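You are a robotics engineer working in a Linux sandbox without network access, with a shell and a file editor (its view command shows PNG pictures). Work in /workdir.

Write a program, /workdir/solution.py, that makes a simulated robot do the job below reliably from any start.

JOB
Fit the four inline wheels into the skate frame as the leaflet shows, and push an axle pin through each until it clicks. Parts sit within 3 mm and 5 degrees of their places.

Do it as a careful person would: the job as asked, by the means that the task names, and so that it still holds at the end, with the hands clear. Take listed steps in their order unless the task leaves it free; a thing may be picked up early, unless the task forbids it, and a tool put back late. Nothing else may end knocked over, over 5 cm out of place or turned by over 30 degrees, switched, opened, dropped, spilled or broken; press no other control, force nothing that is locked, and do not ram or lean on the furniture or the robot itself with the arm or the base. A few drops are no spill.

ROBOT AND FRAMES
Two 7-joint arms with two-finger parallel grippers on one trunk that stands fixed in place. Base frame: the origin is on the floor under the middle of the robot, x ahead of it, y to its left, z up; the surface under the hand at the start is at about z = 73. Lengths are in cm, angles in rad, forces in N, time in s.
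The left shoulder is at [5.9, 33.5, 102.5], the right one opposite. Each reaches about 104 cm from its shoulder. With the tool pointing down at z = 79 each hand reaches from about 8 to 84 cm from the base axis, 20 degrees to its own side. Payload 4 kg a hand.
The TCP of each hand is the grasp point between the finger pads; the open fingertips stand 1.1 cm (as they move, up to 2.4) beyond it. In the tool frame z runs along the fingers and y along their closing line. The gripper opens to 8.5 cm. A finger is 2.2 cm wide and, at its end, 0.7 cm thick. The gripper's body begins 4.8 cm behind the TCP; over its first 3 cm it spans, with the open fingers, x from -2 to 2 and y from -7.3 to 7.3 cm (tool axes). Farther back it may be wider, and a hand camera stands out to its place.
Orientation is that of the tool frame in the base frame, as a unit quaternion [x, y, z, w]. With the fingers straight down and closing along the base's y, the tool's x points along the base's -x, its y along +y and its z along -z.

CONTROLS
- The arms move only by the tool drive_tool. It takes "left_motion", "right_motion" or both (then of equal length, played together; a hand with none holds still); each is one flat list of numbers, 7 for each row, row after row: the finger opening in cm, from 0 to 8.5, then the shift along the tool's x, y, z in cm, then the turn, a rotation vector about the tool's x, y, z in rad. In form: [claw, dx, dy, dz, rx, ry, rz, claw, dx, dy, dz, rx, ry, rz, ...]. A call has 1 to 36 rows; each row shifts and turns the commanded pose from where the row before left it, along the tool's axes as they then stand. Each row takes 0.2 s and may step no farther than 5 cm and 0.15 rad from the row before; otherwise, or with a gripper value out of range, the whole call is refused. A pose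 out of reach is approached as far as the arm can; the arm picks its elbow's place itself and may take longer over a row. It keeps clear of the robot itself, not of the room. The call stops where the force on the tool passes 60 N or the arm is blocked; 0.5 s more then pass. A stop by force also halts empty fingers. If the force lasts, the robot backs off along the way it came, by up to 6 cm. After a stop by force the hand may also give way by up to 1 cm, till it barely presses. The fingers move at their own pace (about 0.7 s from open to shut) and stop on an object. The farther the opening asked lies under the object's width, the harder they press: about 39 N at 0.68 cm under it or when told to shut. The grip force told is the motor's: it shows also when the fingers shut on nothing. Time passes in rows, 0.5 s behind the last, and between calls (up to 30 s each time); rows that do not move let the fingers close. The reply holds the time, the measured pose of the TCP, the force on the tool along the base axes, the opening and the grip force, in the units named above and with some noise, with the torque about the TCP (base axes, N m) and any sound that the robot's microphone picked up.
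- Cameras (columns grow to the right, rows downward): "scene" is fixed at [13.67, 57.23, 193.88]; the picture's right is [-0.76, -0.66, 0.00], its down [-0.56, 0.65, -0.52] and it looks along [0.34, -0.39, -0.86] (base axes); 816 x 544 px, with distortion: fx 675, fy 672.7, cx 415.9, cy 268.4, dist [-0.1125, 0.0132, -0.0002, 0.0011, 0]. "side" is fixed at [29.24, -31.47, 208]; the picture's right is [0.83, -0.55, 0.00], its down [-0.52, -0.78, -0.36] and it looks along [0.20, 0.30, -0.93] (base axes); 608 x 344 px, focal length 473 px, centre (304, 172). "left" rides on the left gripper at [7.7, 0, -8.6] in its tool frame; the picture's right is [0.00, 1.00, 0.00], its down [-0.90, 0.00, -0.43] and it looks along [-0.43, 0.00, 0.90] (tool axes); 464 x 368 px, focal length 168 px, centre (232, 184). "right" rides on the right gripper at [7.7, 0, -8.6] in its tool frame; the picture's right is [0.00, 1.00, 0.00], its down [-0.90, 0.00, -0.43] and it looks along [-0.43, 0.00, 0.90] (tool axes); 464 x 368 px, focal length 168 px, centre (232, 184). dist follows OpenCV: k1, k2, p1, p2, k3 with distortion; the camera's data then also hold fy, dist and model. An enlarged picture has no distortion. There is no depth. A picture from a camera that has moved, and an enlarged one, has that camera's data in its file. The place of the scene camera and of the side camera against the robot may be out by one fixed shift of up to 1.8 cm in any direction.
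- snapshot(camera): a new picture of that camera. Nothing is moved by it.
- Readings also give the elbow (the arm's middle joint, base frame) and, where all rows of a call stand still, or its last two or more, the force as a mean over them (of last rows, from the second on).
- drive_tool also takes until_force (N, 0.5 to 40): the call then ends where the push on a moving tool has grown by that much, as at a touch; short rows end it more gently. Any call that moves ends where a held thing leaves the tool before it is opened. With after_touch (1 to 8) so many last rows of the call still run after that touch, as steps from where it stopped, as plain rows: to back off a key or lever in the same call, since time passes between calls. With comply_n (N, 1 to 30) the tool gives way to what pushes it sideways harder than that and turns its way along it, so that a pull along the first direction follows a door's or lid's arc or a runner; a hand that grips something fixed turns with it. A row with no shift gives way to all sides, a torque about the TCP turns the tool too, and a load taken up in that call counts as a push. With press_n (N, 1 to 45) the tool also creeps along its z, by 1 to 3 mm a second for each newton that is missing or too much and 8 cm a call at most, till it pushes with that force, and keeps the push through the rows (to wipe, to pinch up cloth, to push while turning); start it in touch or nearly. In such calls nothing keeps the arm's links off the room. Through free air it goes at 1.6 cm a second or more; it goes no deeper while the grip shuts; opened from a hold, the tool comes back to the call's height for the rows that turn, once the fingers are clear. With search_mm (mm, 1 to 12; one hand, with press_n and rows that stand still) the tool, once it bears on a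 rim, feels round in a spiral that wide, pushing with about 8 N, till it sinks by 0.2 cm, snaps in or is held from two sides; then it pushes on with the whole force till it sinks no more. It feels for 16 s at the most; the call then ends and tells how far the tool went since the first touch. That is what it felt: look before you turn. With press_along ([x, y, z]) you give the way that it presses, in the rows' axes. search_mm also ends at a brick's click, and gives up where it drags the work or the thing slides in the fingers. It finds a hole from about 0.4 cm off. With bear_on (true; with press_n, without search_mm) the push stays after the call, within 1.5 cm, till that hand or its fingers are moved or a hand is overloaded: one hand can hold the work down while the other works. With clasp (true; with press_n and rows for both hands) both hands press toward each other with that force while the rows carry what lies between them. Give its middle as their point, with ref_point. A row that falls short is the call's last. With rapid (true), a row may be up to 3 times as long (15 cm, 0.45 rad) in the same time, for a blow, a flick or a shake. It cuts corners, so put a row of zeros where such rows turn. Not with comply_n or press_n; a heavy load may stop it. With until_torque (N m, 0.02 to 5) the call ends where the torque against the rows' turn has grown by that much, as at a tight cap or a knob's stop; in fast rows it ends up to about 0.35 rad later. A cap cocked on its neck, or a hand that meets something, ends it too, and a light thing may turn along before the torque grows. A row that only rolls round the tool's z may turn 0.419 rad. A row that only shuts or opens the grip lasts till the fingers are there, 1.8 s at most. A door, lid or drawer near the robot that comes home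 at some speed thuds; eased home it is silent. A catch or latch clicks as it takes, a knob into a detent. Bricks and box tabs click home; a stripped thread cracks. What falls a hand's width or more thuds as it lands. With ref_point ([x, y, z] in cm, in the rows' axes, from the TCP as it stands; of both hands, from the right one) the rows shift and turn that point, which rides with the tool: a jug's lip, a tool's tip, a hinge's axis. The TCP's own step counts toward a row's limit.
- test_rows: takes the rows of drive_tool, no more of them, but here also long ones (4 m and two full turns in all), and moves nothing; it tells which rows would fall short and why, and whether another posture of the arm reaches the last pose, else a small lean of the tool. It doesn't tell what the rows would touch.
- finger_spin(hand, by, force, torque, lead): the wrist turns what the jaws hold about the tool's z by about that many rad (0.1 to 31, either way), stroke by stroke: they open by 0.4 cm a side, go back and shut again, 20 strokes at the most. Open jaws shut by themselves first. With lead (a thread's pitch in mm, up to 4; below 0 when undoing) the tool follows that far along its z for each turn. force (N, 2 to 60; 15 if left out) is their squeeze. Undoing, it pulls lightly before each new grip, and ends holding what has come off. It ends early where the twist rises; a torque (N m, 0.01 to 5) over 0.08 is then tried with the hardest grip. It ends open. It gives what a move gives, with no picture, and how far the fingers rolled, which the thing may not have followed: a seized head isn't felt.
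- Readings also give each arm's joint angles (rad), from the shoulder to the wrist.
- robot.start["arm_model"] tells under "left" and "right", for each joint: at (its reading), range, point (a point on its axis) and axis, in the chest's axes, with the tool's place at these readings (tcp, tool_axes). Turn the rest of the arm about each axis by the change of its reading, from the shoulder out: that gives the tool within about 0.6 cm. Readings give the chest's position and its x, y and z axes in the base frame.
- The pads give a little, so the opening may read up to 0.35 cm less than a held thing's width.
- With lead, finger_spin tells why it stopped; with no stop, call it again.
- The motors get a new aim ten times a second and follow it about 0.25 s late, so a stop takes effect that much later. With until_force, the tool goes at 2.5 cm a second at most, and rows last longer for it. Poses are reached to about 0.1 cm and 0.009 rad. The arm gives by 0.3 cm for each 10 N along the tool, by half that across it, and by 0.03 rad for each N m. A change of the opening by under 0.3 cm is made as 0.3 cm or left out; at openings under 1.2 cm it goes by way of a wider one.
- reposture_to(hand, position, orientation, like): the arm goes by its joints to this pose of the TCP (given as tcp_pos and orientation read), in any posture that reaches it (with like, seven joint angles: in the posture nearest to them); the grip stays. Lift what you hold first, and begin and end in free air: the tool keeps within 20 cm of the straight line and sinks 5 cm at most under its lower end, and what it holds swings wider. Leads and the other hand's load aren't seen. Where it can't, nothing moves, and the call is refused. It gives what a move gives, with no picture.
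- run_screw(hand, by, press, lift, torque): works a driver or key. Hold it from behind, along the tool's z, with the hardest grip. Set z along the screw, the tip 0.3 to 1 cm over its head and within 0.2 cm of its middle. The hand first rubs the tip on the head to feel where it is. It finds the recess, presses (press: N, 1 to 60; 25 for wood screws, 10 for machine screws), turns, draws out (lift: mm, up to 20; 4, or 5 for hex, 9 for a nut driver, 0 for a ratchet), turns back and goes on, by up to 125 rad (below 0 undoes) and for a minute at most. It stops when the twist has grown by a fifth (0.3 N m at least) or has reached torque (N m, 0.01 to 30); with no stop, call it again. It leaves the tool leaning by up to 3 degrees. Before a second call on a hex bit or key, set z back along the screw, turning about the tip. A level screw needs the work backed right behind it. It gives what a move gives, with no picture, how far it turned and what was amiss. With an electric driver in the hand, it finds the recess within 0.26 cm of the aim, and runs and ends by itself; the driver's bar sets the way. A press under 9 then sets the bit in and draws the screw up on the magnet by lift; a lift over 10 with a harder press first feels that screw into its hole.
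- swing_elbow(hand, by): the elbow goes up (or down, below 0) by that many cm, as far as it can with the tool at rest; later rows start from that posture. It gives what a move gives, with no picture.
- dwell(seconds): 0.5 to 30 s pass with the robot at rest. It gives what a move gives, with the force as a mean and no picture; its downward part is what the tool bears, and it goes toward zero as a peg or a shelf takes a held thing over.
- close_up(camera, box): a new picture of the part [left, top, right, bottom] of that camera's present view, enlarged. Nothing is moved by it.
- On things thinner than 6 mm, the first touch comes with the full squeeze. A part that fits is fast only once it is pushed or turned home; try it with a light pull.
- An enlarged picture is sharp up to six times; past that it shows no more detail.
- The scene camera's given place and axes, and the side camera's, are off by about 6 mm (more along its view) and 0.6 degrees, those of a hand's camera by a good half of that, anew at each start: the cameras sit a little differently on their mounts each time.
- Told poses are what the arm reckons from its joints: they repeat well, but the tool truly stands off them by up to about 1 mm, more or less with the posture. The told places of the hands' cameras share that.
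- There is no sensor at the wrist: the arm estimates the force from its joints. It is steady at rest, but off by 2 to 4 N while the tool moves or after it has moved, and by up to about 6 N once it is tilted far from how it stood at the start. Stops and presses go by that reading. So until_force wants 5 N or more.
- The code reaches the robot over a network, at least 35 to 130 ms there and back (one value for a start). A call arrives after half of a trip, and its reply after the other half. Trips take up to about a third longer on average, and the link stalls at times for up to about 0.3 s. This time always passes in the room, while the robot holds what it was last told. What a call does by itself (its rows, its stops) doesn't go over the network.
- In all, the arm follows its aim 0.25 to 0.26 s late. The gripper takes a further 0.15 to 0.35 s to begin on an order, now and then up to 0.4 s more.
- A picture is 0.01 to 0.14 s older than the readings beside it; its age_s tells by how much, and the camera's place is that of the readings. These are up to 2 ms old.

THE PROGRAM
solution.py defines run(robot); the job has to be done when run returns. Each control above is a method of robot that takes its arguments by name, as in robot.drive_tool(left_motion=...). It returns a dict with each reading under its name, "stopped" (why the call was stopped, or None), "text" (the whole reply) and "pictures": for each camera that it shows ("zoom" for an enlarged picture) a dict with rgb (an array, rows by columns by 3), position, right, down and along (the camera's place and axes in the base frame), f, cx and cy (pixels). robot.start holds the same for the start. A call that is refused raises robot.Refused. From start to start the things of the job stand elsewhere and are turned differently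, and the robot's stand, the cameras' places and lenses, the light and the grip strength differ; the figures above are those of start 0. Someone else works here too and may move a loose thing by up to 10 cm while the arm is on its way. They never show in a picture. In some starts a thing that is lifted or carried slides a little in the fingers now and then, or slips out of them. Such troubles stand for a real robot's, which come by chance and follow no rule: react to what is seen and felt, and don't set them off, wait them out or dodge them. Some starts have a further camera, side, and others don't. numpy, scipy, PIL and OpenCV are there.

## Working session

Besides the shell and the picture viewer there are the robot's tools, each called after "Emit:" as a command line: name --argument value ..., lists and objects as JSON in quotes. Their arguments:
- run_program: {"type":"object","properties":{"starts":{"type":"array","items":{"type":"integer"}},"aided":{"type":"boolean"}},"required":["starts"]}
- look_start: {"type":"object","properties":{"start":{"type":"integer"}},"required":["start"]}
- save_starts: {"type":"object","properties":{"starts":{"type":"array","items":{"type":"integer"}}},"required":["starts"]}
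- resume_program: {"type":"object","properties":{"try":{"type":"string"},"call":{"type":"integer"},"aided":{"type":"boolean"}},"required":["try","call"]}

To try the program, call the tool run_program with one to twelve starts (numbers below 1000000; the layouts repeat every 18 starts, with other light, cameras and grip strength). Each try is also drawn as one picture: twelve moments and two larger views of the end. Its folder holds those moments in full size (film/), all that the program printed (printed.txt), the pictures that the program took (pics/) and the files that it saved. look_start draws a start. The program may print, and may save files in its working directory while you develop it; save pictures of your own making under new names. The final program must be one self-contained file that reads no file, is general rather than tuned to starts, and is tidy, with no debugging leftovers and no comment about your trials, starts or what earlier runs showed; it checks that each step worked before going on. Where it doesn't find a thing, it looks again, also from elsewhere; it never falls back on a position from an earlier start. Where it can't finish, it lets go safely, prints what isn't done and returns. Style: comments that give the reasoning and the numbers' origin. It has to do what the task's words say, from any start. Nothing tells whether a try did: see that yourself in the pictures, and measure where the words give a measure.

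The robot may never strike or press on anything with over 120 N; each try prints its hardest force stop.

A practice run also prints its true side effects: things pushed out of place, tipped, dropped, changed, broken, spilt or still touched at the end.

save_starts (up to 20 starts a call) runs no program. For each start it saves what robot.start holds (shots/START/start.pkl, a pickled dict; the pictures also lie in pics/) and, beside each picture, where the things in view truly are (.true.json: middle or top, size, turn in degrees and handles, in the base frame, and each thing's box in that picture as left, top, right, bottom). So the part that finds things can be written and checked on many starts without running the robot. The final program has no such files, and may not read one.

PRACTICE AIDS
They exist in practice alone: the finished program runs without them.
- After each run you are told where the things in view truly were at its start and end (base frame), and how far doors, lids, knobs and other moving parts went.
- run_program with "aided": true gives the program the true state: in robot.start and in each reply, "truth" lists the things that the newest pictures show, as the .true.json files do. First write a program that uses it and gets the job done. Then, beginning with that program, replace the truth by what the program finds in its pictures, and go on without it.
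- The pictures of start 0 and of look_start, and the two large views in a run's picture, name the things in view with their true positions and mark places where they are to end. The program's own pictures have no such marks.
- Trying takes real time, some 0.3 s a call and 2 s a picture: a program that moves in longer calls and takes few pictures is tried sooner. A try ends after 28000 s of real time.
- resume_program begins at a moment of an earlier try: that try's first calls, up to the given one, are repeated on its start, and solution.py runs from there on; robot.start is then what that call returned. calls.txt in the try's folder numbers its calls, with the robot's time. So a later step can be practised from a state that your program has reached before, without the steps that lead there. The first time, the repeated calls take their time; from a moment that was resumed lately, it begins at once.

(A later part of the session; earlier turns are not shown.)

Emit:
run_program --starts '[312,313,314,315,316,317,4001,5002,6003,7004,8005,9006]'

```text
start 312: the program ran to its end; ended at 426 s after 298 calls; force stops 0; side effects: none; picture: runs/039_start312/film.png
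truly, at the start (base frame, cm): skate frame middle [66.1, -5.8, 77.4], turned -14.0 degrees; orange inline wheel middle [66.5, 27.8, 77.4], turned -88.0 degrees; teal inline wheel middle [56.9, 27.5, 77.4], turned -88.0 degrees; teal inline wheel middle [66.9, 17.4, 77.4], turned -88.0 degrees; orange inline wheel middle [57.3, 17.1, 77.4], turned -88.0 degrees; axle pin middle [68.4, -24.4, 75.3], turned -73.0 degrees; axle pin middle [69.8, -28.9, 75.3], turned -73.0 degrees; axle pin middle [71.2, -33.5, 75.3], turned -73.0 degrees; axle pin middle [72.6, -38.1, 75.3], turned -73.0 degrees; axle pin board middle [69.4, -31.6, 74.2], turned -73.0 degrees; skate wheel board middle [61.9, 22.5, 74.1], turned -88.0 degrees
truly, at the end (base frame, cm): skate frame middle [66.1, -5.8, 77.4], turned -14.0 degrees; orange inline wheel middle [55.2, -3.1, 80.6], turned -14.0 degrees; teal inline wheel middle [69.8, -6.6, 80.6], turned 166.0 degrees; teal inline wheel middle [62.5, -4.9, 80.6], turned 166.0 degrees; orange inline wheel middle [77.0, -8.4, 80.6], turned 166.0 degrees; axle pin middle [62.3, -5.4, 80.6], turned -14.0 degrees; axle pin middle [55.1, -3.6, 80.7], turned -13.0 degrees; axle pin middle [69.6, -7.1, 80.6], turned -14.0 degrees; axle pin middle [76.9, -8.9, 80.6], turned -14.0 degrees
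Trouble: the part has slipped out of the left hand.
All four wheels are in the frame and all four pins have clicked home.

start 313: the program ran to its end; ended at 461 s after 305 calls; force stops 0; side effects: none; picture: runs/039_start313/film.png
truly, at the start (base frame, cm): skate frame middle [61.3, 8.7, 77.4], turned -21.0 degrees; orange inline wheel middle [60.2, 40.4, 77.4], turned -89.0 degrees; teal inline wheel middle [50.6, 40.3, 77.4], turned -89.0 degrees; teal inline wheel middle [60.4, 30.0, 77.4], turned -89.0 degrees; orange inline wheel middle [50.8, 29.9, 77.4], turned -89.0 degrees; axle pin middle [53.0, -17.4, 75.3], turned -58.0 degrees; axle pin middle [55.5, -21.5, 75.3], turned -58.0 degrees; axle pin middle [58.1, -25.6, 75.3], turned -58.0 degrees; axle pin middle [60.6, -29.6, 75.3], turned -58.0 degrees; axle pin board middle [55.8, -24.1, 74.2], turned -58.0 degrees; skate wheel board middle [55.5, 35.1, 74.1], turned -89.0 degrees
truly, at the end (base frame, cm): skate frame middle [61.3, 8.7, 77.4], turned -21.0 degrees; orange inline wheel middle [50.8, 12.8, 80.6], turned 159.0 degrees; teal inline wheel middle [64.8, 7.4, 80.6], turned 159.0 degrees; teal inline wheel middle [57.8, 10.1, 80.6], turned 159.0 degrees; orange inline wheel middle [71.8, 4.7, 80.6], turned 159.0 degrees; axle pin middle [57.6, 9.6, 80.6], turned -21.0 degrees; axle pin middle [50.6, 12.3, 80.7], turned -21.0 degrees; axle pin middle [64.6, 6.9, 80.6], turned -21.0 degrees; axle pin middle [71.6, 4.2, 80.6], turned -21.0 degrees; skate wheel board middle [55.3, 35.1, 74.1], turned -89.0 degrees; axle pin board middle [55.8, -24.1, 74.2], turned -58.0 degrees
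Trouble: the part has slipped out of the left hand.
Trouble: the pin has not clicked home.
All four wheels are in the frame and all four pins have clicked home.

start 314: the program ran to its end; ended at 443 s after 285 calls; force stops 0; side effects: none; picture: runs/039_start314/film.png
truly, at the start (base frame, cm): skate frame middle [58.0, -12.4, 77.4], turned -161.0 degrees; orange inline wheel middle [58.9, 25.1, 77.4], turned -110.0 degrees; teal inline wheel middle [49.9, 28.4, 77.4], turned -110.0 degrees; teal inline wheel middle [55.4, 15.4, 77.4], turned -110.0 degrees; orange inline wheel middle [46.3, 18.6, 77.4], turned -110.0 degrees; axle pin middle [57.6, -33.5, 75.3], turned -74.0 degrees; axle pin middle [58.9, -38.1, 75.3], turned -74.0 degrees; axle pin middle [60.2, -42.7, 75.3], turned -74.0 degrees; axle pin middle [61.6, -47.3, 75.3], turned -74.0 degrees; axle pin board middle [58.5, -40.7, 74.2], turned -74.0 degrees; skate wheel board middle [52.6, 21.9, 74.1], turned -110.0 degrees
truly, at the end (base frame, cm): skate frame middle [58.0, -12.4, 77.4], turned -161.0 degrees; orange inline wheel middle [68.6, -8.7, 80.6], turned -161.0 degrees; teal inline wheel middle [54.5, -13.6, 80.6], turned 19.0 degrees; teal inline wheel middle [61.6, -11.1, 80.6], turned -161.0 degrees; orange inline wheel middle [47.4, -16.1, 80.6], turned -161.0 degrees; axle pin middle [68.5, -8.2, 80.7], turned -160.0 degrees; axle pin middle [61.4, -10.7, 80.6], turned -161.0 degrees; axle pin middle [54.3, -13.1, 80.6], turned -161.0 degrees; axle pin middle [47.2, -15.6, 80.6], turned -161.0 degrees; axle pin board middle [58.5, -40.8, 74.2], turned -74.0 degrees; skate wheel board middle [52.5, 21.9, 74.1], turned -110.0 degrees
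All four wheels are in the frame and all four pins have clicked home.

start 315: the program ran to its end; ended at 198 s after 188 calls; force stops 0; side effects: sk wheel1 is still touched; picture: runs/039_start315/film.png
truly, at the start (base frame, cm): skate frame middle [61.5, 9.7, 77.4], turned 87.0 degrees; orange inline wheel middle [60.5, 42.3, 77.4], turned -97.0 degrees; teal inline wheel middle [51.0, 43.4, 77.4], turned -97.0 degrees; teal inline wheel middle [59.3, 32.0, 77.4], turned -97.0 degrees; orange inline wheel middle [49.8, 33.1, 77.4], turned -97.0 degrees; axle pin middle [59.4, -10.7, 75.3], turned -94.0 degrees; axle pin middle [59.0, -15.5, 75.3], turned -94.0 degrees; axle pin middle [58.7, -20.3, 75.3], turned -94.0 degrees; axle pin middle [58.3, -25.1, 75.3], turned -94.0 degrees; skate wheel board middle [55.2, 37.7, 74.1], turned -97.0 degrees; axle pin board middle [57.7, -17.8, 74.2], turned -94.0 degrees
truly, at the end (base frame, cm): skate frame middle [57.0, 9.6, 77.4], turned 61.0 degrees; orange inline wheel middle [51.6, -0.2, 80.6], turned -119.0 degrees; teal inline wheel middle [42.2, 33.2, 104.3], turned -129.0 degrees; teal inline wheel middle [60.2, 31.8, 77.2], turned -97.0 degrees; orange inline wheel middle [62.5, 19.4, 80.6], turned -119.0 degrees; axle pin middle [59.4, -10.7, 75.3], turned -94.0 degrees; axle pin middle [59.0, -15.5, 75.3], turned -94.0 degrees; axle pin middle [58.7, -20.3, 75.3], turned -94.0 degrees; axle pin middle [58.3, -25.1, 75.3], turned -94.0 degrees; skate wheel board middle [55.1, 37.7, 74.1], turned -97.0 degrees
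Trouble: the part has slipped out of the left hand.
Trouble: the wheel stuck above its seat.
Trouble: it found no way there; nothing moved.
Trouble: it found no way there; nothing moved.
Trouble: it found no way there; nothing moved.
Trouble: it found no way there; nothing moved.
Trouble: it found no way there; nothing moved.
Trouble: it found no way there; nothing moved.
Trouble: it found no way there; nothing moved.
Trouble: it found no way there; nothing moved.
Trouble: it found no way there; nothing moved.
Trouble: it found no way there; nothing moved.
Trouble: it found no way there; nothing moved.
Trouble: it found no way there; nothing moved.
Trouble: it found no way there; nothing moved.
Trouble: it found no way there; nothing moved.
Not done: 2 wheels are not in the frame and 4 pins have not clicked home.
Trouble: it found no way there; nothing moved.
Trouble: it found no way there; nothing moved.
Trouble: it found no way there; nothing moved.
Trouble: it found no way there; nothing moved.
Trouble: it found no way there; nothing moved.
Trouble: it found no way there; nothing moved.
Trouble: it found no way there; nothing moved.
Trouble: it found no way there; nothing moved.
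Trouble: it found no way there; nothing moved.
Trouble: it found no way there; nothing moved.
Trouble: it found no way there; nothing moved.
Trouble: it found no way there; nothing moved.
Trouble: it found no way there; nothing moved.
Trouble: it found no way there; nothing moved.
Trouble: it found no way there; nothing moved.
Trouble: it found no way there; nothing moved.

start 316: the program ran to its end; ended at 422 s after 291 calls; force stops 0; side effects: none; picture: runs/039_start316/film.png
truly, at the start (base frame, cm): skate frame middle [65.7, -10.3, 77.4], turned 91.0 degrees; orange inline wheel middle [71.7, 22.4, 77.4], turned -114.0 degrees; teal inline wheel middle [62.9, 26.3, 77.4], turned -114.0 degrees; teal inline wheel middle [67.4, 12.9, 77.4], turned -114.0 degrees; orange inline wheel middle [58.7, 16.8, 77.4], turned -114.0 degrees; axle pin middle [60.6, -32.8, 75.3], turned -88.0 degrees; axle pin middle [60.8, -37.6, 75.3], turned -88.0 degrees; axle pin middle [60.9, -42.4, 75.3], turned -88.0 degrees; axle pin middle [61.1, -47.2, 75.3], turned -88.0 degrees; skate wheel board middle [65.2, 19.6, 74.1], turned -114.0 degrees; axle pin board middle [59.7, -40.0, 74.2], turned -88.0 degrees
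truly, at the end (base frame, cm): skate frame middle [61.0, -7.2, 77.4], turned 91.0 degrees; orange inline wheel middle [61.1, -18.5, 80.6], turned 91.0 degrees; teal inline wheel middle [60.9, -3.5, 80.6], turned -89.0 degrees; teal inline wheel middle [61.0, -11.0, 80.6], turned -89.0 degrees; orange inline wheel middle [60.8, 4.0, 80.6], turned -89.0 degrees; axle pin middle [61.6, -18.5, 80.7], turned 91.0 degrees; axle pin middle [61.5, -11.0, 80.7], turned 91.0 degrees; axle pin middle [61.4, -3.5, 80.6], turned 91.0 degrees; axle pin middle [61.3, 4.0, 80.6], turned 91.0 degrees; axle pin board middle [59.7, -40.0, 74.2], turned -88.0 degrees
All four wheels are in the frame and all four pins have clicked home.

start 317: the program ran to its end; ended at 437 s after 291 calls; force stops 0; side effects: none; picture: runs/039_start317/film.png
truly, at the start (base frame, cm): skate frame middle [71.5, 2.0, 77.4], turned -14.0 degrees; orange inline wheel middle [70.5, 27.2, 77.4], turned -115.0 degrees; teal inline wheel middle [61.8, 31.2, 77.4], turned -115.0 degrees; teal inline wheel middle [66.1, 17.7, 77.4], turned -115.0 degrees; orange inline wheel middle [57.4, 21.8, 77.4], turned -115.0 degrees; axle pin middle [60.2, -25.5, 75.3], turned -102.0 degrees; axle pin middle [59.2, -30.2, 75.3], turned -102.0 degrees; axle pin middle [58.1, -34.9, 75.3], turned -102.0 degrees; axle pin middle [57.1, -39.6, 75.3], turned -102.0 degrees; skate wheel board middle [63.9, 24.5, 74.1], turned -115.0 degrees; axle pin board middle [57.5, -32.3, 74.2], turned -102.0 degrees
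truly, at the end (base frame, cm): skate frame middle [65.6, 2.2, 77.4], turned -15.0 degrees; orange inline wheel middle [54.7, 5.0, 80.6], turned 165.0 degrees; teal inline wheel middle [69.2, 1.3, 80.6], turned 165.0 degrees; teal inline wheel middle [61.9, 3.2, 80.6], turned 165.0 degrees; orange inline wheel middle [76.5, -0.6, 80.6], turned 165.0 degrees; axle pin middle [61.8, 2.6, 80.7], turned -15.0 degrees; axle pin middle [54.6, 4.5, 80.7], turned -15.0 degrees; axle pin middle [69.1, 0.8, 80.6], turned -15.0 degrees; axle pin middle [76.3, -1.1, 80.6], turned -15.0 degrees; axle pin board middle [57.5, -32.4, 74.2], turned -102.0 degrees
All four wheels are in the frame and all four pins have clicked home.

start 4001: the program ran to its end; ended at 404 s after 285 calls; force stops 0; side effects: none; picture: runs/039_start4001/film.png
truly, at the start (base frame, cm): skate frame middle [58.0, 15.9, 77.4], turned 170.0 degrees; orange inline wheel middle [60.5, 43.8, 77.4], turned -81.0 degrees; teal inline wheel middle [51.0, 42.4, 77.4], turned -81.0 degrees; teal inline wheel middle [62.0, 33.6, 77.4], turned -81.0 degrees; orange inline wheel middle [52.5, 32.1, 77.4], turned -81.0 degrees; axle pin middle [62.1, -15.6, 75.3], turned -116.0 degrees; axle pin middle [60.0, -20.0, 75.3], turned -116.0 degrees; axle pin middle [57.9, -24.3, 75.3], turned -116.0 degrees; axle pin middle [55.8, -28.6, 75.3], turned -116.0 degrees; skate wheel board middle [56.5, 38.0, 74.1], turned -81.0 degrees; axle pin board middle [57.9, -21.6, 74.2], turned -116.0 degrees
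truly, at the end (base frame, cm): skate frame middle [58.1, 8.4, 77.4], turned -164.0 degrees; orange inline wheel middle [68.9, 11.4, 80.6], turned -164.0 degrees; teal inline wheel middle [54.5, 7.3, 80.6], turned -164.0 degrees; teal inline wheel middle [61.7, 9.4, 80.6], turned -164.0 degrees; orange inline wheel middle [47.2, 5.3, 80.6], turned -164.0 degrees; axle pin middle [47.1, 5.8, 80.6], turned -164.0 degrees; axle pin middle [54.3, 7.8, 80.6], turned -164.0 degrees; axle pin middle [61.5, 9.9, 80.6], turned -164.0 degrees; axle pin middle [68.7, 11.9, 80.7], turned -164.0 degrees; skate wheel board middle [56.5, 38.0, 74.1], turned -81.0 degrees
All four wheels are in the frame and all four pins have clicked home.

start 5002: the program ran to its end; ended at 483 s after 336 calls; force stops 0; side effects: none; picture: runs/039_start5002/film.png
truly, at the start (base frame, cm): skate frame middle [62.4, 16.4, 77.4], turned -127.0 degrees; orange inline wheel middle [58.1, 49.5, 77.4], turned -87.0 degrees; teal inline wheel middle [48.5, 49.0, 77.4], turned -87.0 degrees; teal inline wheel middle [58.7, 39.1, 77.4], turned -87.0 degrees; orange inline wheel middle [49.1, 38.6, 77.4], turned -87.0 degrees; axle pin middle [59.0, -11.9, 75.3], turned -102.0 degrees; axle pin middle [58.0, -16.6, 75.3], turned -102.0 degrees; axle pin middle [57.0, -21.3, 75.3], turned -102.0 degrees; axle pin middle [56.0, -26.0, 75.3], turned -102.0 degrees; skate wheel board middle [53.6, 44.0, 74.1], turned -87.0 degrees; axle pin board middle [56.4, -18.7, 74.2], turned -102.0 degrees; skate leaflet middle [89.7, 20.0, 86.3], turned -93.0 degrees
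truly, at the end (base frame, cm): skate frame middle [53.0, 16.9, 77.4], turned -116.0 degrees; orange inline wheel middle [57.9, 27.0, 80.6], turned -116.0 degrees; teal inline wheel middle [51.4, 13.5, 80.6], turned -116.0 degrees; teal inline wheel middle [54.6, 20.3, 80.6], turned -116.0 degrees; orange inline wheel middle [48.1, 6.8, 80.6], turned -116.0 degrees; axle pin middle [47.6, 7.0, 80.6], turned -116.0 degrees; axle pin middle [50.9, 13.8, 80.6], turned -116.0 degrees; axle pin middle [54.2, 20.5, 80.6], turned -116.0 degrees; axle pin middle [57.4, 27.2, 80.7], turned -115.0 degrees; skate wheel board middle [53.1, 44.0, 74.1], turned -87.0 degrees
Trouble: the part has slipped out of the left hand.
Trouble: the part has slipped out of the left hand.
All four wheels are in the frame and all four pins have clicked home.

start 6003: the program ran to its end; ended at 415 s after 288 calls; force stops 0; side effects: none; picture: runs/039_start6003/film.png
truly, at the start (base frame, cm): skate frame middle [61.5, 9.7, 77.4], turned 87.0 degrees; orange inline wheel middle [60.5, 42.3, 77.4], turned -97.0 degrees; teal inline wheel middle [51.0, 43.4, 77.4], turned -97.0 degrees; teal inline wheel middle [59.3, 32.0, 77.4], turned -97.0 degrees; orange inline wheel middle [49.8, 33.1, 77.4], turned -97.0 degrees; axle pin middle [59.4, -10.7, 75.3], turned -94.0 degrees; axle pin middle [59.1, -15.5, 75.3], turned -94.0 degrees; axle pin middle [58.7, -20.3, 75.3], turned -94.0 degrees; axle pin middle [58.4, -25.0, 75.3], turned -94.0 degrees; skate wheel board middle [55.2, 37.7, 74.1], turned -97.0 degrees; axle pin board middle [57.7, -17.8, 74.2], turned -94.0 degrees
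truly, at the end (base frame, cm): skate frame middle [58.4, 8.2, 77.4], turned 61.0 degrees; orange inline wheel middle [52.9, -1.6, 80.6], turned -119.0 degrees; teal inline wheel middle [60.2, 11.5, 80.6], turned -119.0 degrees; teal inline wheel middle [56.5, 5.0, 80.6], turned -119.0 degrees; orange inline wheel middle [63.8, 18.1, 80.6], turned -119.0 degrees; axle pin middle [64.3, 17.8, 80.6], turned 61.0 degrees; axle pin middle [60.6, 11.3, 80.6], turned 61.0 degrees; axle pin middle [57.0, 4.7, 80.7], turned 61.0 degrees; axle pin middle [53.3, -1.8, 80.7], turned 61.0 degrees; skate wheel board middle [55.1, 37.7, 74.1], turned -97.0 degrees
All four wheels are in the frame and all four pins have clicked home.

start 7004: the program ran to its end; ended at 384 s after 271 calls; force stops 0; side effects: none; picture: runs/039_start7004/film.png
truly, at the start (base frame, cm): skate frame middle [59.0, 3.7, 77.4], turned 78.0 degrees; orange inline wheel middle [71.6, 38.3, 77.4], turned -86.0 degrees; teal inline wheel middle [62.0, 37.6, 77.4], turned -86.0 degrees; teal inline wheel middle [72.3, 27.9, 77.4], turned -86.0 degrees; orange inline wheel middle [62.8, 27.2, 77.4], turned -86.0 degrees; axle pin middle [64.0, -18.2, 75.3], turned -86.0 degrees; axle pin middle [64.3, -23.0, 75.3], turned -86.0 degrees; axle pin middle [64.6, -27.8, 75.3], turned -86.0 degrees; axle pin middle [64.9, -32.6, 75.3], turned -86.0 degrees; skate wheel board middle [67.2, 32.8, 74.1], turned -86.0 degrees; axle pin board middle [63.3, -25.5, 74.2], turned -86.0 degrees
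truly, at the end (base frame, cm): skate frame middle [59.0, 3.7, 77.4], turned 78.0 degrees; orange inline wheel middle [56.7, -7.3, 80.6], turned -102.0 degrees; teal inline wheel middle [59.8, 7.4, 80.6], turned -102.0 degrees; teal inline wheel middle [58.2, 0.0, 80.6], turned -102.0 degrees; orange inline wheel middle [61.3, 14.7, 80.6], turned -102.0 degrees; axle pin middle [58.7, -0.1, 80.7], turned 78.0 degrees; axle pin middle [60.2, 7.3, 80.6], turned 78.0 degrees; axle pin middle [57.2, -7.4, 80.7], turned 78.0 degrees; axle pin middle [61.8, 14.6, 80.6], turned 78.0 degrees
All four wheels are in the frame and all four pins have clicked home.

start 8005: the program ran to its end; ended at 394 s after 279 calls; force stops 0; side effects: none; picture: runs/039_start8005/film.png
truly, at the start (base frame, cm): skate frame middle [54.5, -7.3, 77.4], turned -52.0 degrees; orange inline wheel middle [58.1, 25.0, 77.4], turned -89.0 degrees; teal inline wheel middle [48.5, 24.7, 77.4], turned -89.0 degrees; teal inline wheel middle [58.3, 14.6, 77.4], turned -89.0 degrees; orange inline wheel middle [48.7, 14.3, 77.4], turned -89.0 degrees; axle pin middle [61.6, -27.1, 75.3], turned -88.0 degrees; axle pin middle [61.7, -31.9, 75.3], turned -88.0 degrees; axle pin middle [61.9, -36.7, 75.3], turned -88.0 degrees; axle pin middle [62.0, -41.5, 75.3], turned -88.0 degrees; skate wheel board middle [53.4, 19.6, 74.1], turned -89.0 degrees; axle pin board middle [60.7, -34.3, 74.2], turned -88.0 degrees; skate leaflet middle [89.1, 4.5, 86.3], turned -100.0 degrees
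truly, at the end (base frame, cm): skate frame middle [54.5, -7.3, 77.4], turned -52.0 degrees; orange inline wheel middle [47.7, 1.6, 80.6], turned -52.0 degrees; teal inline wheel middle [56.8, -10.3, 80.6], turned -53.0 degrees; teal inline wheel middle [52.2, -4.3, 80.6], turned -52.0 degrees; orange inline wheel middle [61.4, -16.2, 80.6], turned -53.0 degrees; axle pin middle [47.3, 1.3, 80.7], turned -52.0 degrees; axle pin middle [51.8, -4.6, 80.6], turned -52.0 degrees; axle pin middle [56.4, -10.6, 80.6], turned -52.0 degrees; axle pin middle [61.0, -16.5, 80.6], turned -52.0 degrees; axle pin board middle [60.7, -34.3, 74.2], turned -88.0 degrees
Trouble: the pin stuck at the mouth of its hole.
All four wheels are in the frame and all four pins have clicked home.

start 9006: the program ran to its end; ended at 459 s after 301 calls; force stops 0; side effects: none; picture: runs/039_start9006/film.png
truly, at the start (base frame, cm): skate frame middle [66.1, -5.8, 77.4], turned -14.0 degrees; orange inline wheel middle [66.5, 27.8, 77.4], turned -88.0 degrees; teal inline wheel middle [56.9, 27.5, 77.4], turned -88.0 degrees; teal inline wheel middle [66.9, 17.4, 77.4], turned -88.0 degrees; orange inline wheel middle [57.3, 17.1, 77.4], turned -88.0 degrees; axle pin middle [68.4, -24.4, 75.3], turned -73.0 degrees; axle pin middle [69.8, -28.9, 75.3], turned -73.0 degrees; axle pin middle [71.2, -33.5, 75.3], turned -73.0 degrees; axle pin middle [72.6, -38.1, 75.3], turned -73.0 degrees; skate wheel board middle [61.9, 22.5, 74.1], turned -88.0 degrees; axle pin board middle [69.4, -31.6, 74.2], turned -73.0 degrees
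truly, at the end (base frame, cm): skate frame middle [62.9, -5.8, 77.4], turned -14.0 degrees; orange inline wheel middle [52.0, -3.1, 80.6], turned -14.0 degrees; teal inline wheel middle [66.6, -6.6, 80.6], turned 166.0 degrees; teal inline wheel middle [59.3, -4.9, 80.6], turned 166.0 degrees; orange inline wheel middle [73.9, -8.4, 80.6], turned -14.0 degrees; axle pin middle [51.9, -3.6, 80.7], turned -14.0 degrees; axle pin middle [59.2, -5.3, 80.7], turned -14.0 degrees; axle pin middle [66.5, -7.1, 80.6], turned -14.0 degrees; axle pin middle [73.7, -8.9, 80.6], turned -14.0 degrees
All four wheels are in the frame and all four pins have clicked home.
```

```bash
cd /workdir; sed -n '95,132p' runs/039_start315/calls.txt | cut -c1-100 | paste - - - ; ls runs/039_start315/pics | grep png | tail -14 | tr '\n' ' '
```

```text
95 116.7 s drive_tool	96 118.3 s drive_tool	97 120.5 s drive_tool
98 120.7 s test_rows	99 122.3 s drive_tool	100 125.0 s dwell
101 125.1 s close_up	102 125.3 s snapshot	103 125.5 s test_rows
104 127.8 s drive_tool	105 127.9 s close_up	106 128.0 s test_rows
107 132.3 s drive_tool	108 132.4 s close_up	109 133.0 s test_rows
110 136.0 s drive_tool	111 138.0 s drive_tool	112 138.1 s close_up
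113 140.8 s drive_tool	114 140.9 s close_up	115 142.2 s drive_tool
116 145.6 s drive_tool	117 147.5 s drive_tool	118 149.7 s drive_tool
119 149.9 s test_rows	120 153.4 s drive_tool	121 153.5 s close_up
122 153.7 s close_up	123 155.0 s drive_tool	124 155.1 s test_rows
125 159.9 s drive_tool	126 161.7 s drive_tool	127 164.8 s drive_tool
128 166.6 s drive_tool	129 170.2 s drive_tool	130 171.8 s drive_tool
131 172.8 s drive_tool	132 173.7 s drive_tool	
090_zoom.png 091_zoom.png 101_zoom.png 102_zoom.png 107_zoom.png 109_zoom.png 119_zoom.png 120_left.png 123_zoom.png 127_zoom.png 131_zoom.png 134_zoom.png 142_zoom.png 143_zoom.png 
```

View /workdir/runs/039_start315/film.png

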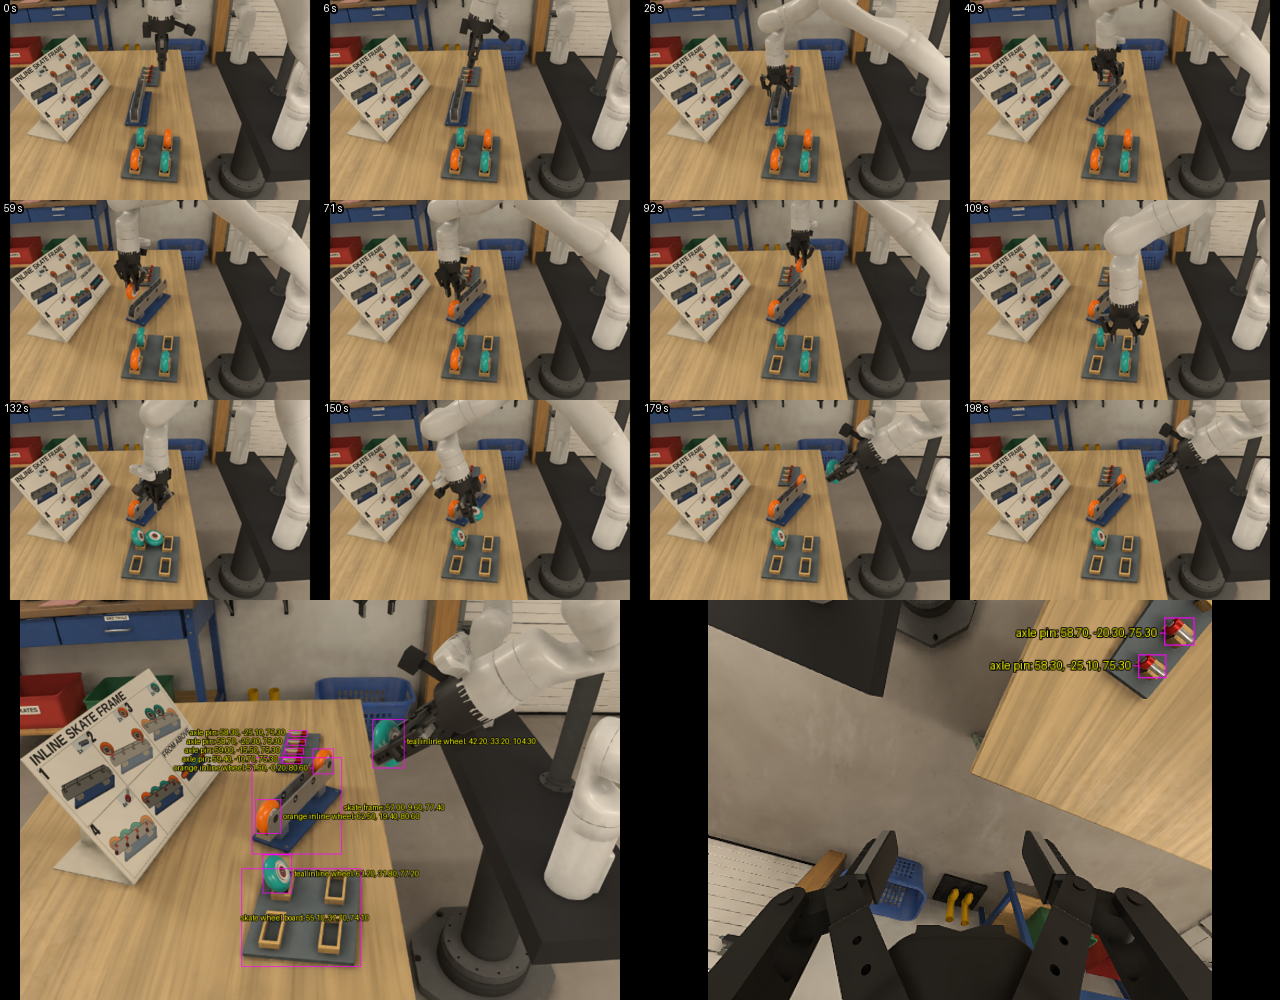

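```bash
cd /workdir && wc -l src/*.py && cat src/1_base.py
```

```text
  240 src/1_base.py
  175 src/2_vision.py
  263 src/3_finders.py
  193 src/4_arm.py
   96 src/5_grips.py
  609 src/6_job.py
 1576 total
"""Fit four inline wheels into a skate frame and click an axle pin through each.

As the leaflet shows, the orange wheels go into the two end slots, the teal ones between them,
and then the four pins go in from one side. The pins lock from the wall that bears the size label.

Everything is found in pictures: first roughly by colour, then exactly by fitting the outline of
the part's known shape. Each thing is looked at again just before it is touched, since it may have
been moved or have slid in the fingers. Lengths are in cm, angles in rad, forces in N.
"""
import contextlib
import functools
import itertools
from dataclasses import dataclass, replace

import cv2
import numpy as np
from scipy import ndimage
from scipy.spatial.transform import Rotation as Rot

# The parts' sizes, measured in calibrated pictures.
TABLE = 73.0
HOLE_Z = 80.6                  # height of the frame's axle holes
SLOTS = (-11.25, -3.75, 3.75, 11.25)     # the holes' places along the frame
WALL = 1.65                    # from the frame's middle plane to a wall's outer face
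WALL_TOP = 1.1                 # above the holes
WHEEL_RADIUS, WHEEL_WIDTH = 3.5, 2.4
WHEEL_Z = 77.4                 # middle of a wheel that stands in its holder
HEAD_WIDTH, HEAD_LENGTH = 1.6, 1.3       # a pin's head, with the button on its end
SHAFT_LENGTH = 3.5
PIN_Z = 75.3                   # axis of a pin that lies on its rest

# The arm's lengths, from robot.start["arm_model"].
UPPER_ARM, FOREARM, WRIST_TO_TCP = 42.1, 31.4, 30.95
FULL_SPAN = UPPER_ARM + FOREARM
LEAST_SPAN = 32                # from shoulder to wrist, with the elbow still 0.25 rad from its stop
# A TCP place, from the shoulder, and the joint angles that reach it with the elbow up and no joint near a stop.
HOME, HOME_JOINTS = np.array([36, 0, 2]), [0, 0.14, 0, 1.71, 0, 1.29, 0]
OPEN = 8.5
CEILING = HOLE_Z + WHEEL_RADIUS + 1.5    # what stays above this passes over all the parts
CLEAR_Z = CEILING + 2.4        # the TCP's height at which the fingertips do
OVERVIEW_PITCH = 0.26          # turns a hand camera, which looks 0.44 ahead, toward the far part of the table

UP = np.array([0.0, 0.0, 1.0])


class Trouble(Exception):
    """A step did not work out; the message says what was seen or felt."""


class OutOfReach(Trouble):
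    """No way of holding the hand gets it there."""


# ---------------------------------------------------------------- geometry

def unit(v):
    return v / np.linalg.norm(v)


def distance(a, b):
    return np.linalg.norm(np.subtract(a, b), axis=-1)


def wrap(angle):
    return (angle + np.pi) % (2 * np.pi) - np.pi


def heading(yaw):
    return np.array([np.cos(yaw), np.sin(yaw), 0.0])


def turn(rotvec):
    return Rot.from_rotvec(rotvec).as_matrix()


def part_axes(yaw, rise=0.0):
    """Axes whose x points along the yaw and rises by the given angle."""
    return Rot.from_euler("ZY", [yaw, -rise]).as_matrix()


def tool_axes(yaw, pitch=0.0, roll=0.0):
    """Fingers down with the tool's -x (the side away from the camera) along the yaw.

    Pitch swings the fingers toward the yaw about their closing line; roll turns about the yaw's line.
    """
    return Rot.from_euler("ZXY", [yaw, roll, -pitch]).as_matrix() @ np.diag([-1.0, 1.0, -1.0])


class Pose:
    """A place p and axes R (as columns) in the base frame."""

    def __init__(self, p, R):
        self.p, self.R = np.array(p, float), R

    def world(self, points):
        return self.p + np.asarray(points) @ self.R.T

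    def local(self, points):
        return (np.asarray(points) - self.p) @ self.R

    def carry(self, other):
        """The pose of something that is given in this pose's axes."""
        return Pose(self.world(other.p), self.R @ other.R)

    def relative(self, other):
        return Pose(self.local(other.p), self.R.T @ other.R)

    def shifted(self, by):
        return Pose(self.p + by, self.R)

    def at_height(self, z):
        return Pose([*self.p[:2], z], self.R)

    @property
    def yaw(self):
        return np.arctan2(self.R[1, 0], self.R[0, 0])

    @property
    def rise(self):
        return np.arcsin(np.clip(self.R[2, 0], -1, 1))

    def lean_and_yaw(self):
        """Splits a tool's orientation into its lean off the vertical and the yaw of tool_axes."""
        lean = np.cross(-UP, self.R[:, 2]) / np.sinc(np.arccos(np.clip(-self.R[2, 2], -1, 1)) / np.pi)
        front = turn(-lean) @ -self.R[:, 0]
        return lean, np.arctan2(front[1], front[0])


BASE = Pose(np.zeros(3), np.eye(3))


def holding(R, held, place):
    """The tool pose with axes R that brings the point `held` (tool axes) to `place`."""
    return Pose(place - R @ held, R)


def between(a, b, spin, step, step_turn):
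    """Tool poses along the straight line from a to b, the yaw changing by `spin` on the way."""
    (lean, yaw), (last_lean, _) = a.lean_and_yaw(), b.lean_and_yaw()
    count = int(max(distance(a.p, b.p) / step, (abs(spin) + distance(lean, last_lean)) / step_turn)) + 1
    return [Pose(a.p + s * (b.p - a.p), turn(lean + s * (last_lean - lean)) @ tool_axes(yaw + s * spin))
            for s in np.arange(1, count + 1) / count]


def box(xs, ys, zs):
    return np.array(list(itertools.product(xs, ys, zs)), float)


def lathe(profile):
    """Points on the surface that a profile of (x, radius) pairs sweeps about the x axis."""
    angles = np.linspace(0, 2 * np.pi, 40, endpoint=False)
    return np.array([[x, r * np.cos(a), r * np.sin(a)] for x, r in profile for a in angles])


# Each shape has its axis along x. A pin's origin is where its head meets its shaft. The frame's
# origin is midway between its holes, with x along it and y toward the side that takes the pins.
WHEEL = lathe((1.2 * np.sin(a), 2.2 + 1.3 * np.cos(a)) for a in np.linspace(-np.pi / 2, np.pi / 2, 13))
SEAL = lathe([(1.2, 0.95)])                                  # the red ring on a wheel's face
HEAD = lathe([(0, 0.75), (-0.04, 0.79), (-1.08, 0.79), (-1.2, 0.67)])
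SHAFT = lathe([(0, 0.4), (2.95, 0.4), (3.53, 0.18)])
RING = lathe([(0, 0.865)])[:, [1, 0, 2]]                     # the black ring round an axle hole
PLATE = box((-12, 12), (-4.5, 4.5), (-7.3, -6.8))            # the frame's blue foot
PLATE_ENDS = [box((9 * end, 12 * end), (-4.5, 4.5), (-7.3, -6.8)) for end in (-1, 1)]
WALLS = box((-13.8, 13.8), (-WALL, WALL), (-7.3, WALL_TOP))  # its walls, with the posts under them
CHANNEL = box((-14.8, 14.8), (-WALL, WALL), (-5.0, WHEEL_RADIUS))    # its walls, with the wheels in
# What one loose part stands in, about that part, and the board under four of them, about their middle.
HOLDER, WHEEL_BOARD = box((-1.9, 1.9), (-3.4, 3.4), (-4.4, -2.2)), box((-9, 9), (-10, 10), (-4.4, -3.5))
REST, PIN_BOARD = box((0.2, 2.6), (-0.9, 0.9), (-2.3, 0.1)), box((-5.2, 4.8), (-10, 10), (-2.3, -1.45))
# The leaflet on its stand: y runs along its foot, z up its face, which leans back by SHEET_LEAN.
SHEET, SHEET_LEAN = box((0, 6), (-21, 21), (0, 30.2)), 0.5
CUBE = box((-1, 1), (-1, 1), (-1, 1))
TABLE_MAP = box(range(110), range(-70, 71), [TABLE]).reshape(110, 141, 3)


def gaps_to_box(points, pose, shape):
    """How far points lie from a box; below zero inside it."""
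    local = pose.local(points)
    beyond = np.maximum(shape.min(0) - local, local - shape.max(0))
    return np.linalg.norm(beyond.clip(0), axis=-1) + beyond.max(-1).clip(None, 0)


def gaps_to_wheel(points, wheel):
    """The same for a wheel and the room under it, which a finger cannot enter from above."""
    x, y, z = wheel.local(np.maximum(points, [-np.inf, -np.inf, wheel.p[2]])).T
    return np.hypot(x, (np.hypot(y, z) - WHEEL_RADIUS + WHEEL_WIDTH / 2).clip(0)) - WHEEL_WIDTH / 2


def hidden(eye, points, pose, shape):
    """Which points lie in or behind a box, as seen from the eye."""
    start = pose.local(eye)
    ways = pose.local(points) - start + 1e-9
    near, far = np.sort([(shape.min(0) - start) / ways, (shape.max(0) - start) / ways], axis=0)
    return near.max(-1).clip(0) < far.min(-1).clip(None, 1)


def slot(frame, hole):
    """The pose of a wheel that is seated at that hole."""
    return frame.carry(Pose([hole, 0, 0], part_axes(np.pi / 2)))


def fingertip(opening):
    """How far the fingertips stand beyond the TCP: they swing on 5.75 cm links, from 1.1 cm when open."""
    return np.sqrt(5.749 ** 2 - (opening / 2 - 0.57) ** 2) - 3.3


def pad(opening, side):
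    """A finger pad in tool axes: 2.2 wide, 3.75 long and 0.65 thick, its tip's corners rounded by 0.5."""
    tip = fingertip(opening)
    face = [(k * (0.6 + 0.5 * np.cos(a)), tip - 0.5 + 0.5 * np.sin(a))
            for k in (-1, 1) for a in np.linspace(0, np.pi / 2, 8)]
    face += [(-1.1, tip - 3.75), (1.1, tip - 3.75)]
    return np.array([[x, side * (opening / 2 + y), z] for x, z in face for y in (0, 0.65)])


def gripper(opening):
    """Convex solids in tool axes that cover the pads, the fingers behind them, their links and the palm."""
    half, tip = opening / 2, fingertip(opening)
    solids = [box((-2, 2), (-4, 4), (-7.8, -5.4))]
    for side in (-1, 1):
        solids += [pad(opening, side),
                   box((-1, 1), (side * (half + 0.6), side * (half + 1.35)), (tip - 0.9, tip - 4)),
                   np.r_[box((-1.7, 1.7), (side * (half + 0.2), side * (half + 1.4)), [tip - 3.8]),
                         box((-1.4, 1.4), [side * (half + 2.9)], [tip - 4.9]),
                         box((-1.9, 1.9), (side * min(half + 0.2, 1.8), side * (half / 2 + 4.8)), [-6.5])]]
    return solids


@functools.lru_cache(maxsize=None)
def finger_points(opening):
    """The corners of those solids, and points between them, some 0.7 cm apart."""
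    solids = gripper(opening)
    halfway = np.concatenate([(solid[:, None] + solid).reshape(-1, 3) / 2 for solid in solids])
    return np.concatenate([*solids, halfway[np.unique(np.round(halfway / 0.7), axis=0, return_index=True)[1]]])


# Balls (x, y, z, radius in tool axes) that cover the knuckles, the gripper's body, the camera and the wrist.
HAND_BALLS = np.array([[0, -5.5, -6.5, 2.2], [0, 5.5, -6.5, 2.2], [0, 0, -10, 4.5], [-5.5, 0, -12, 3.2],
                       [8.3, 0, -10, 3], [6, 0, -18, 5], [0, 0, -24, 5]])
```

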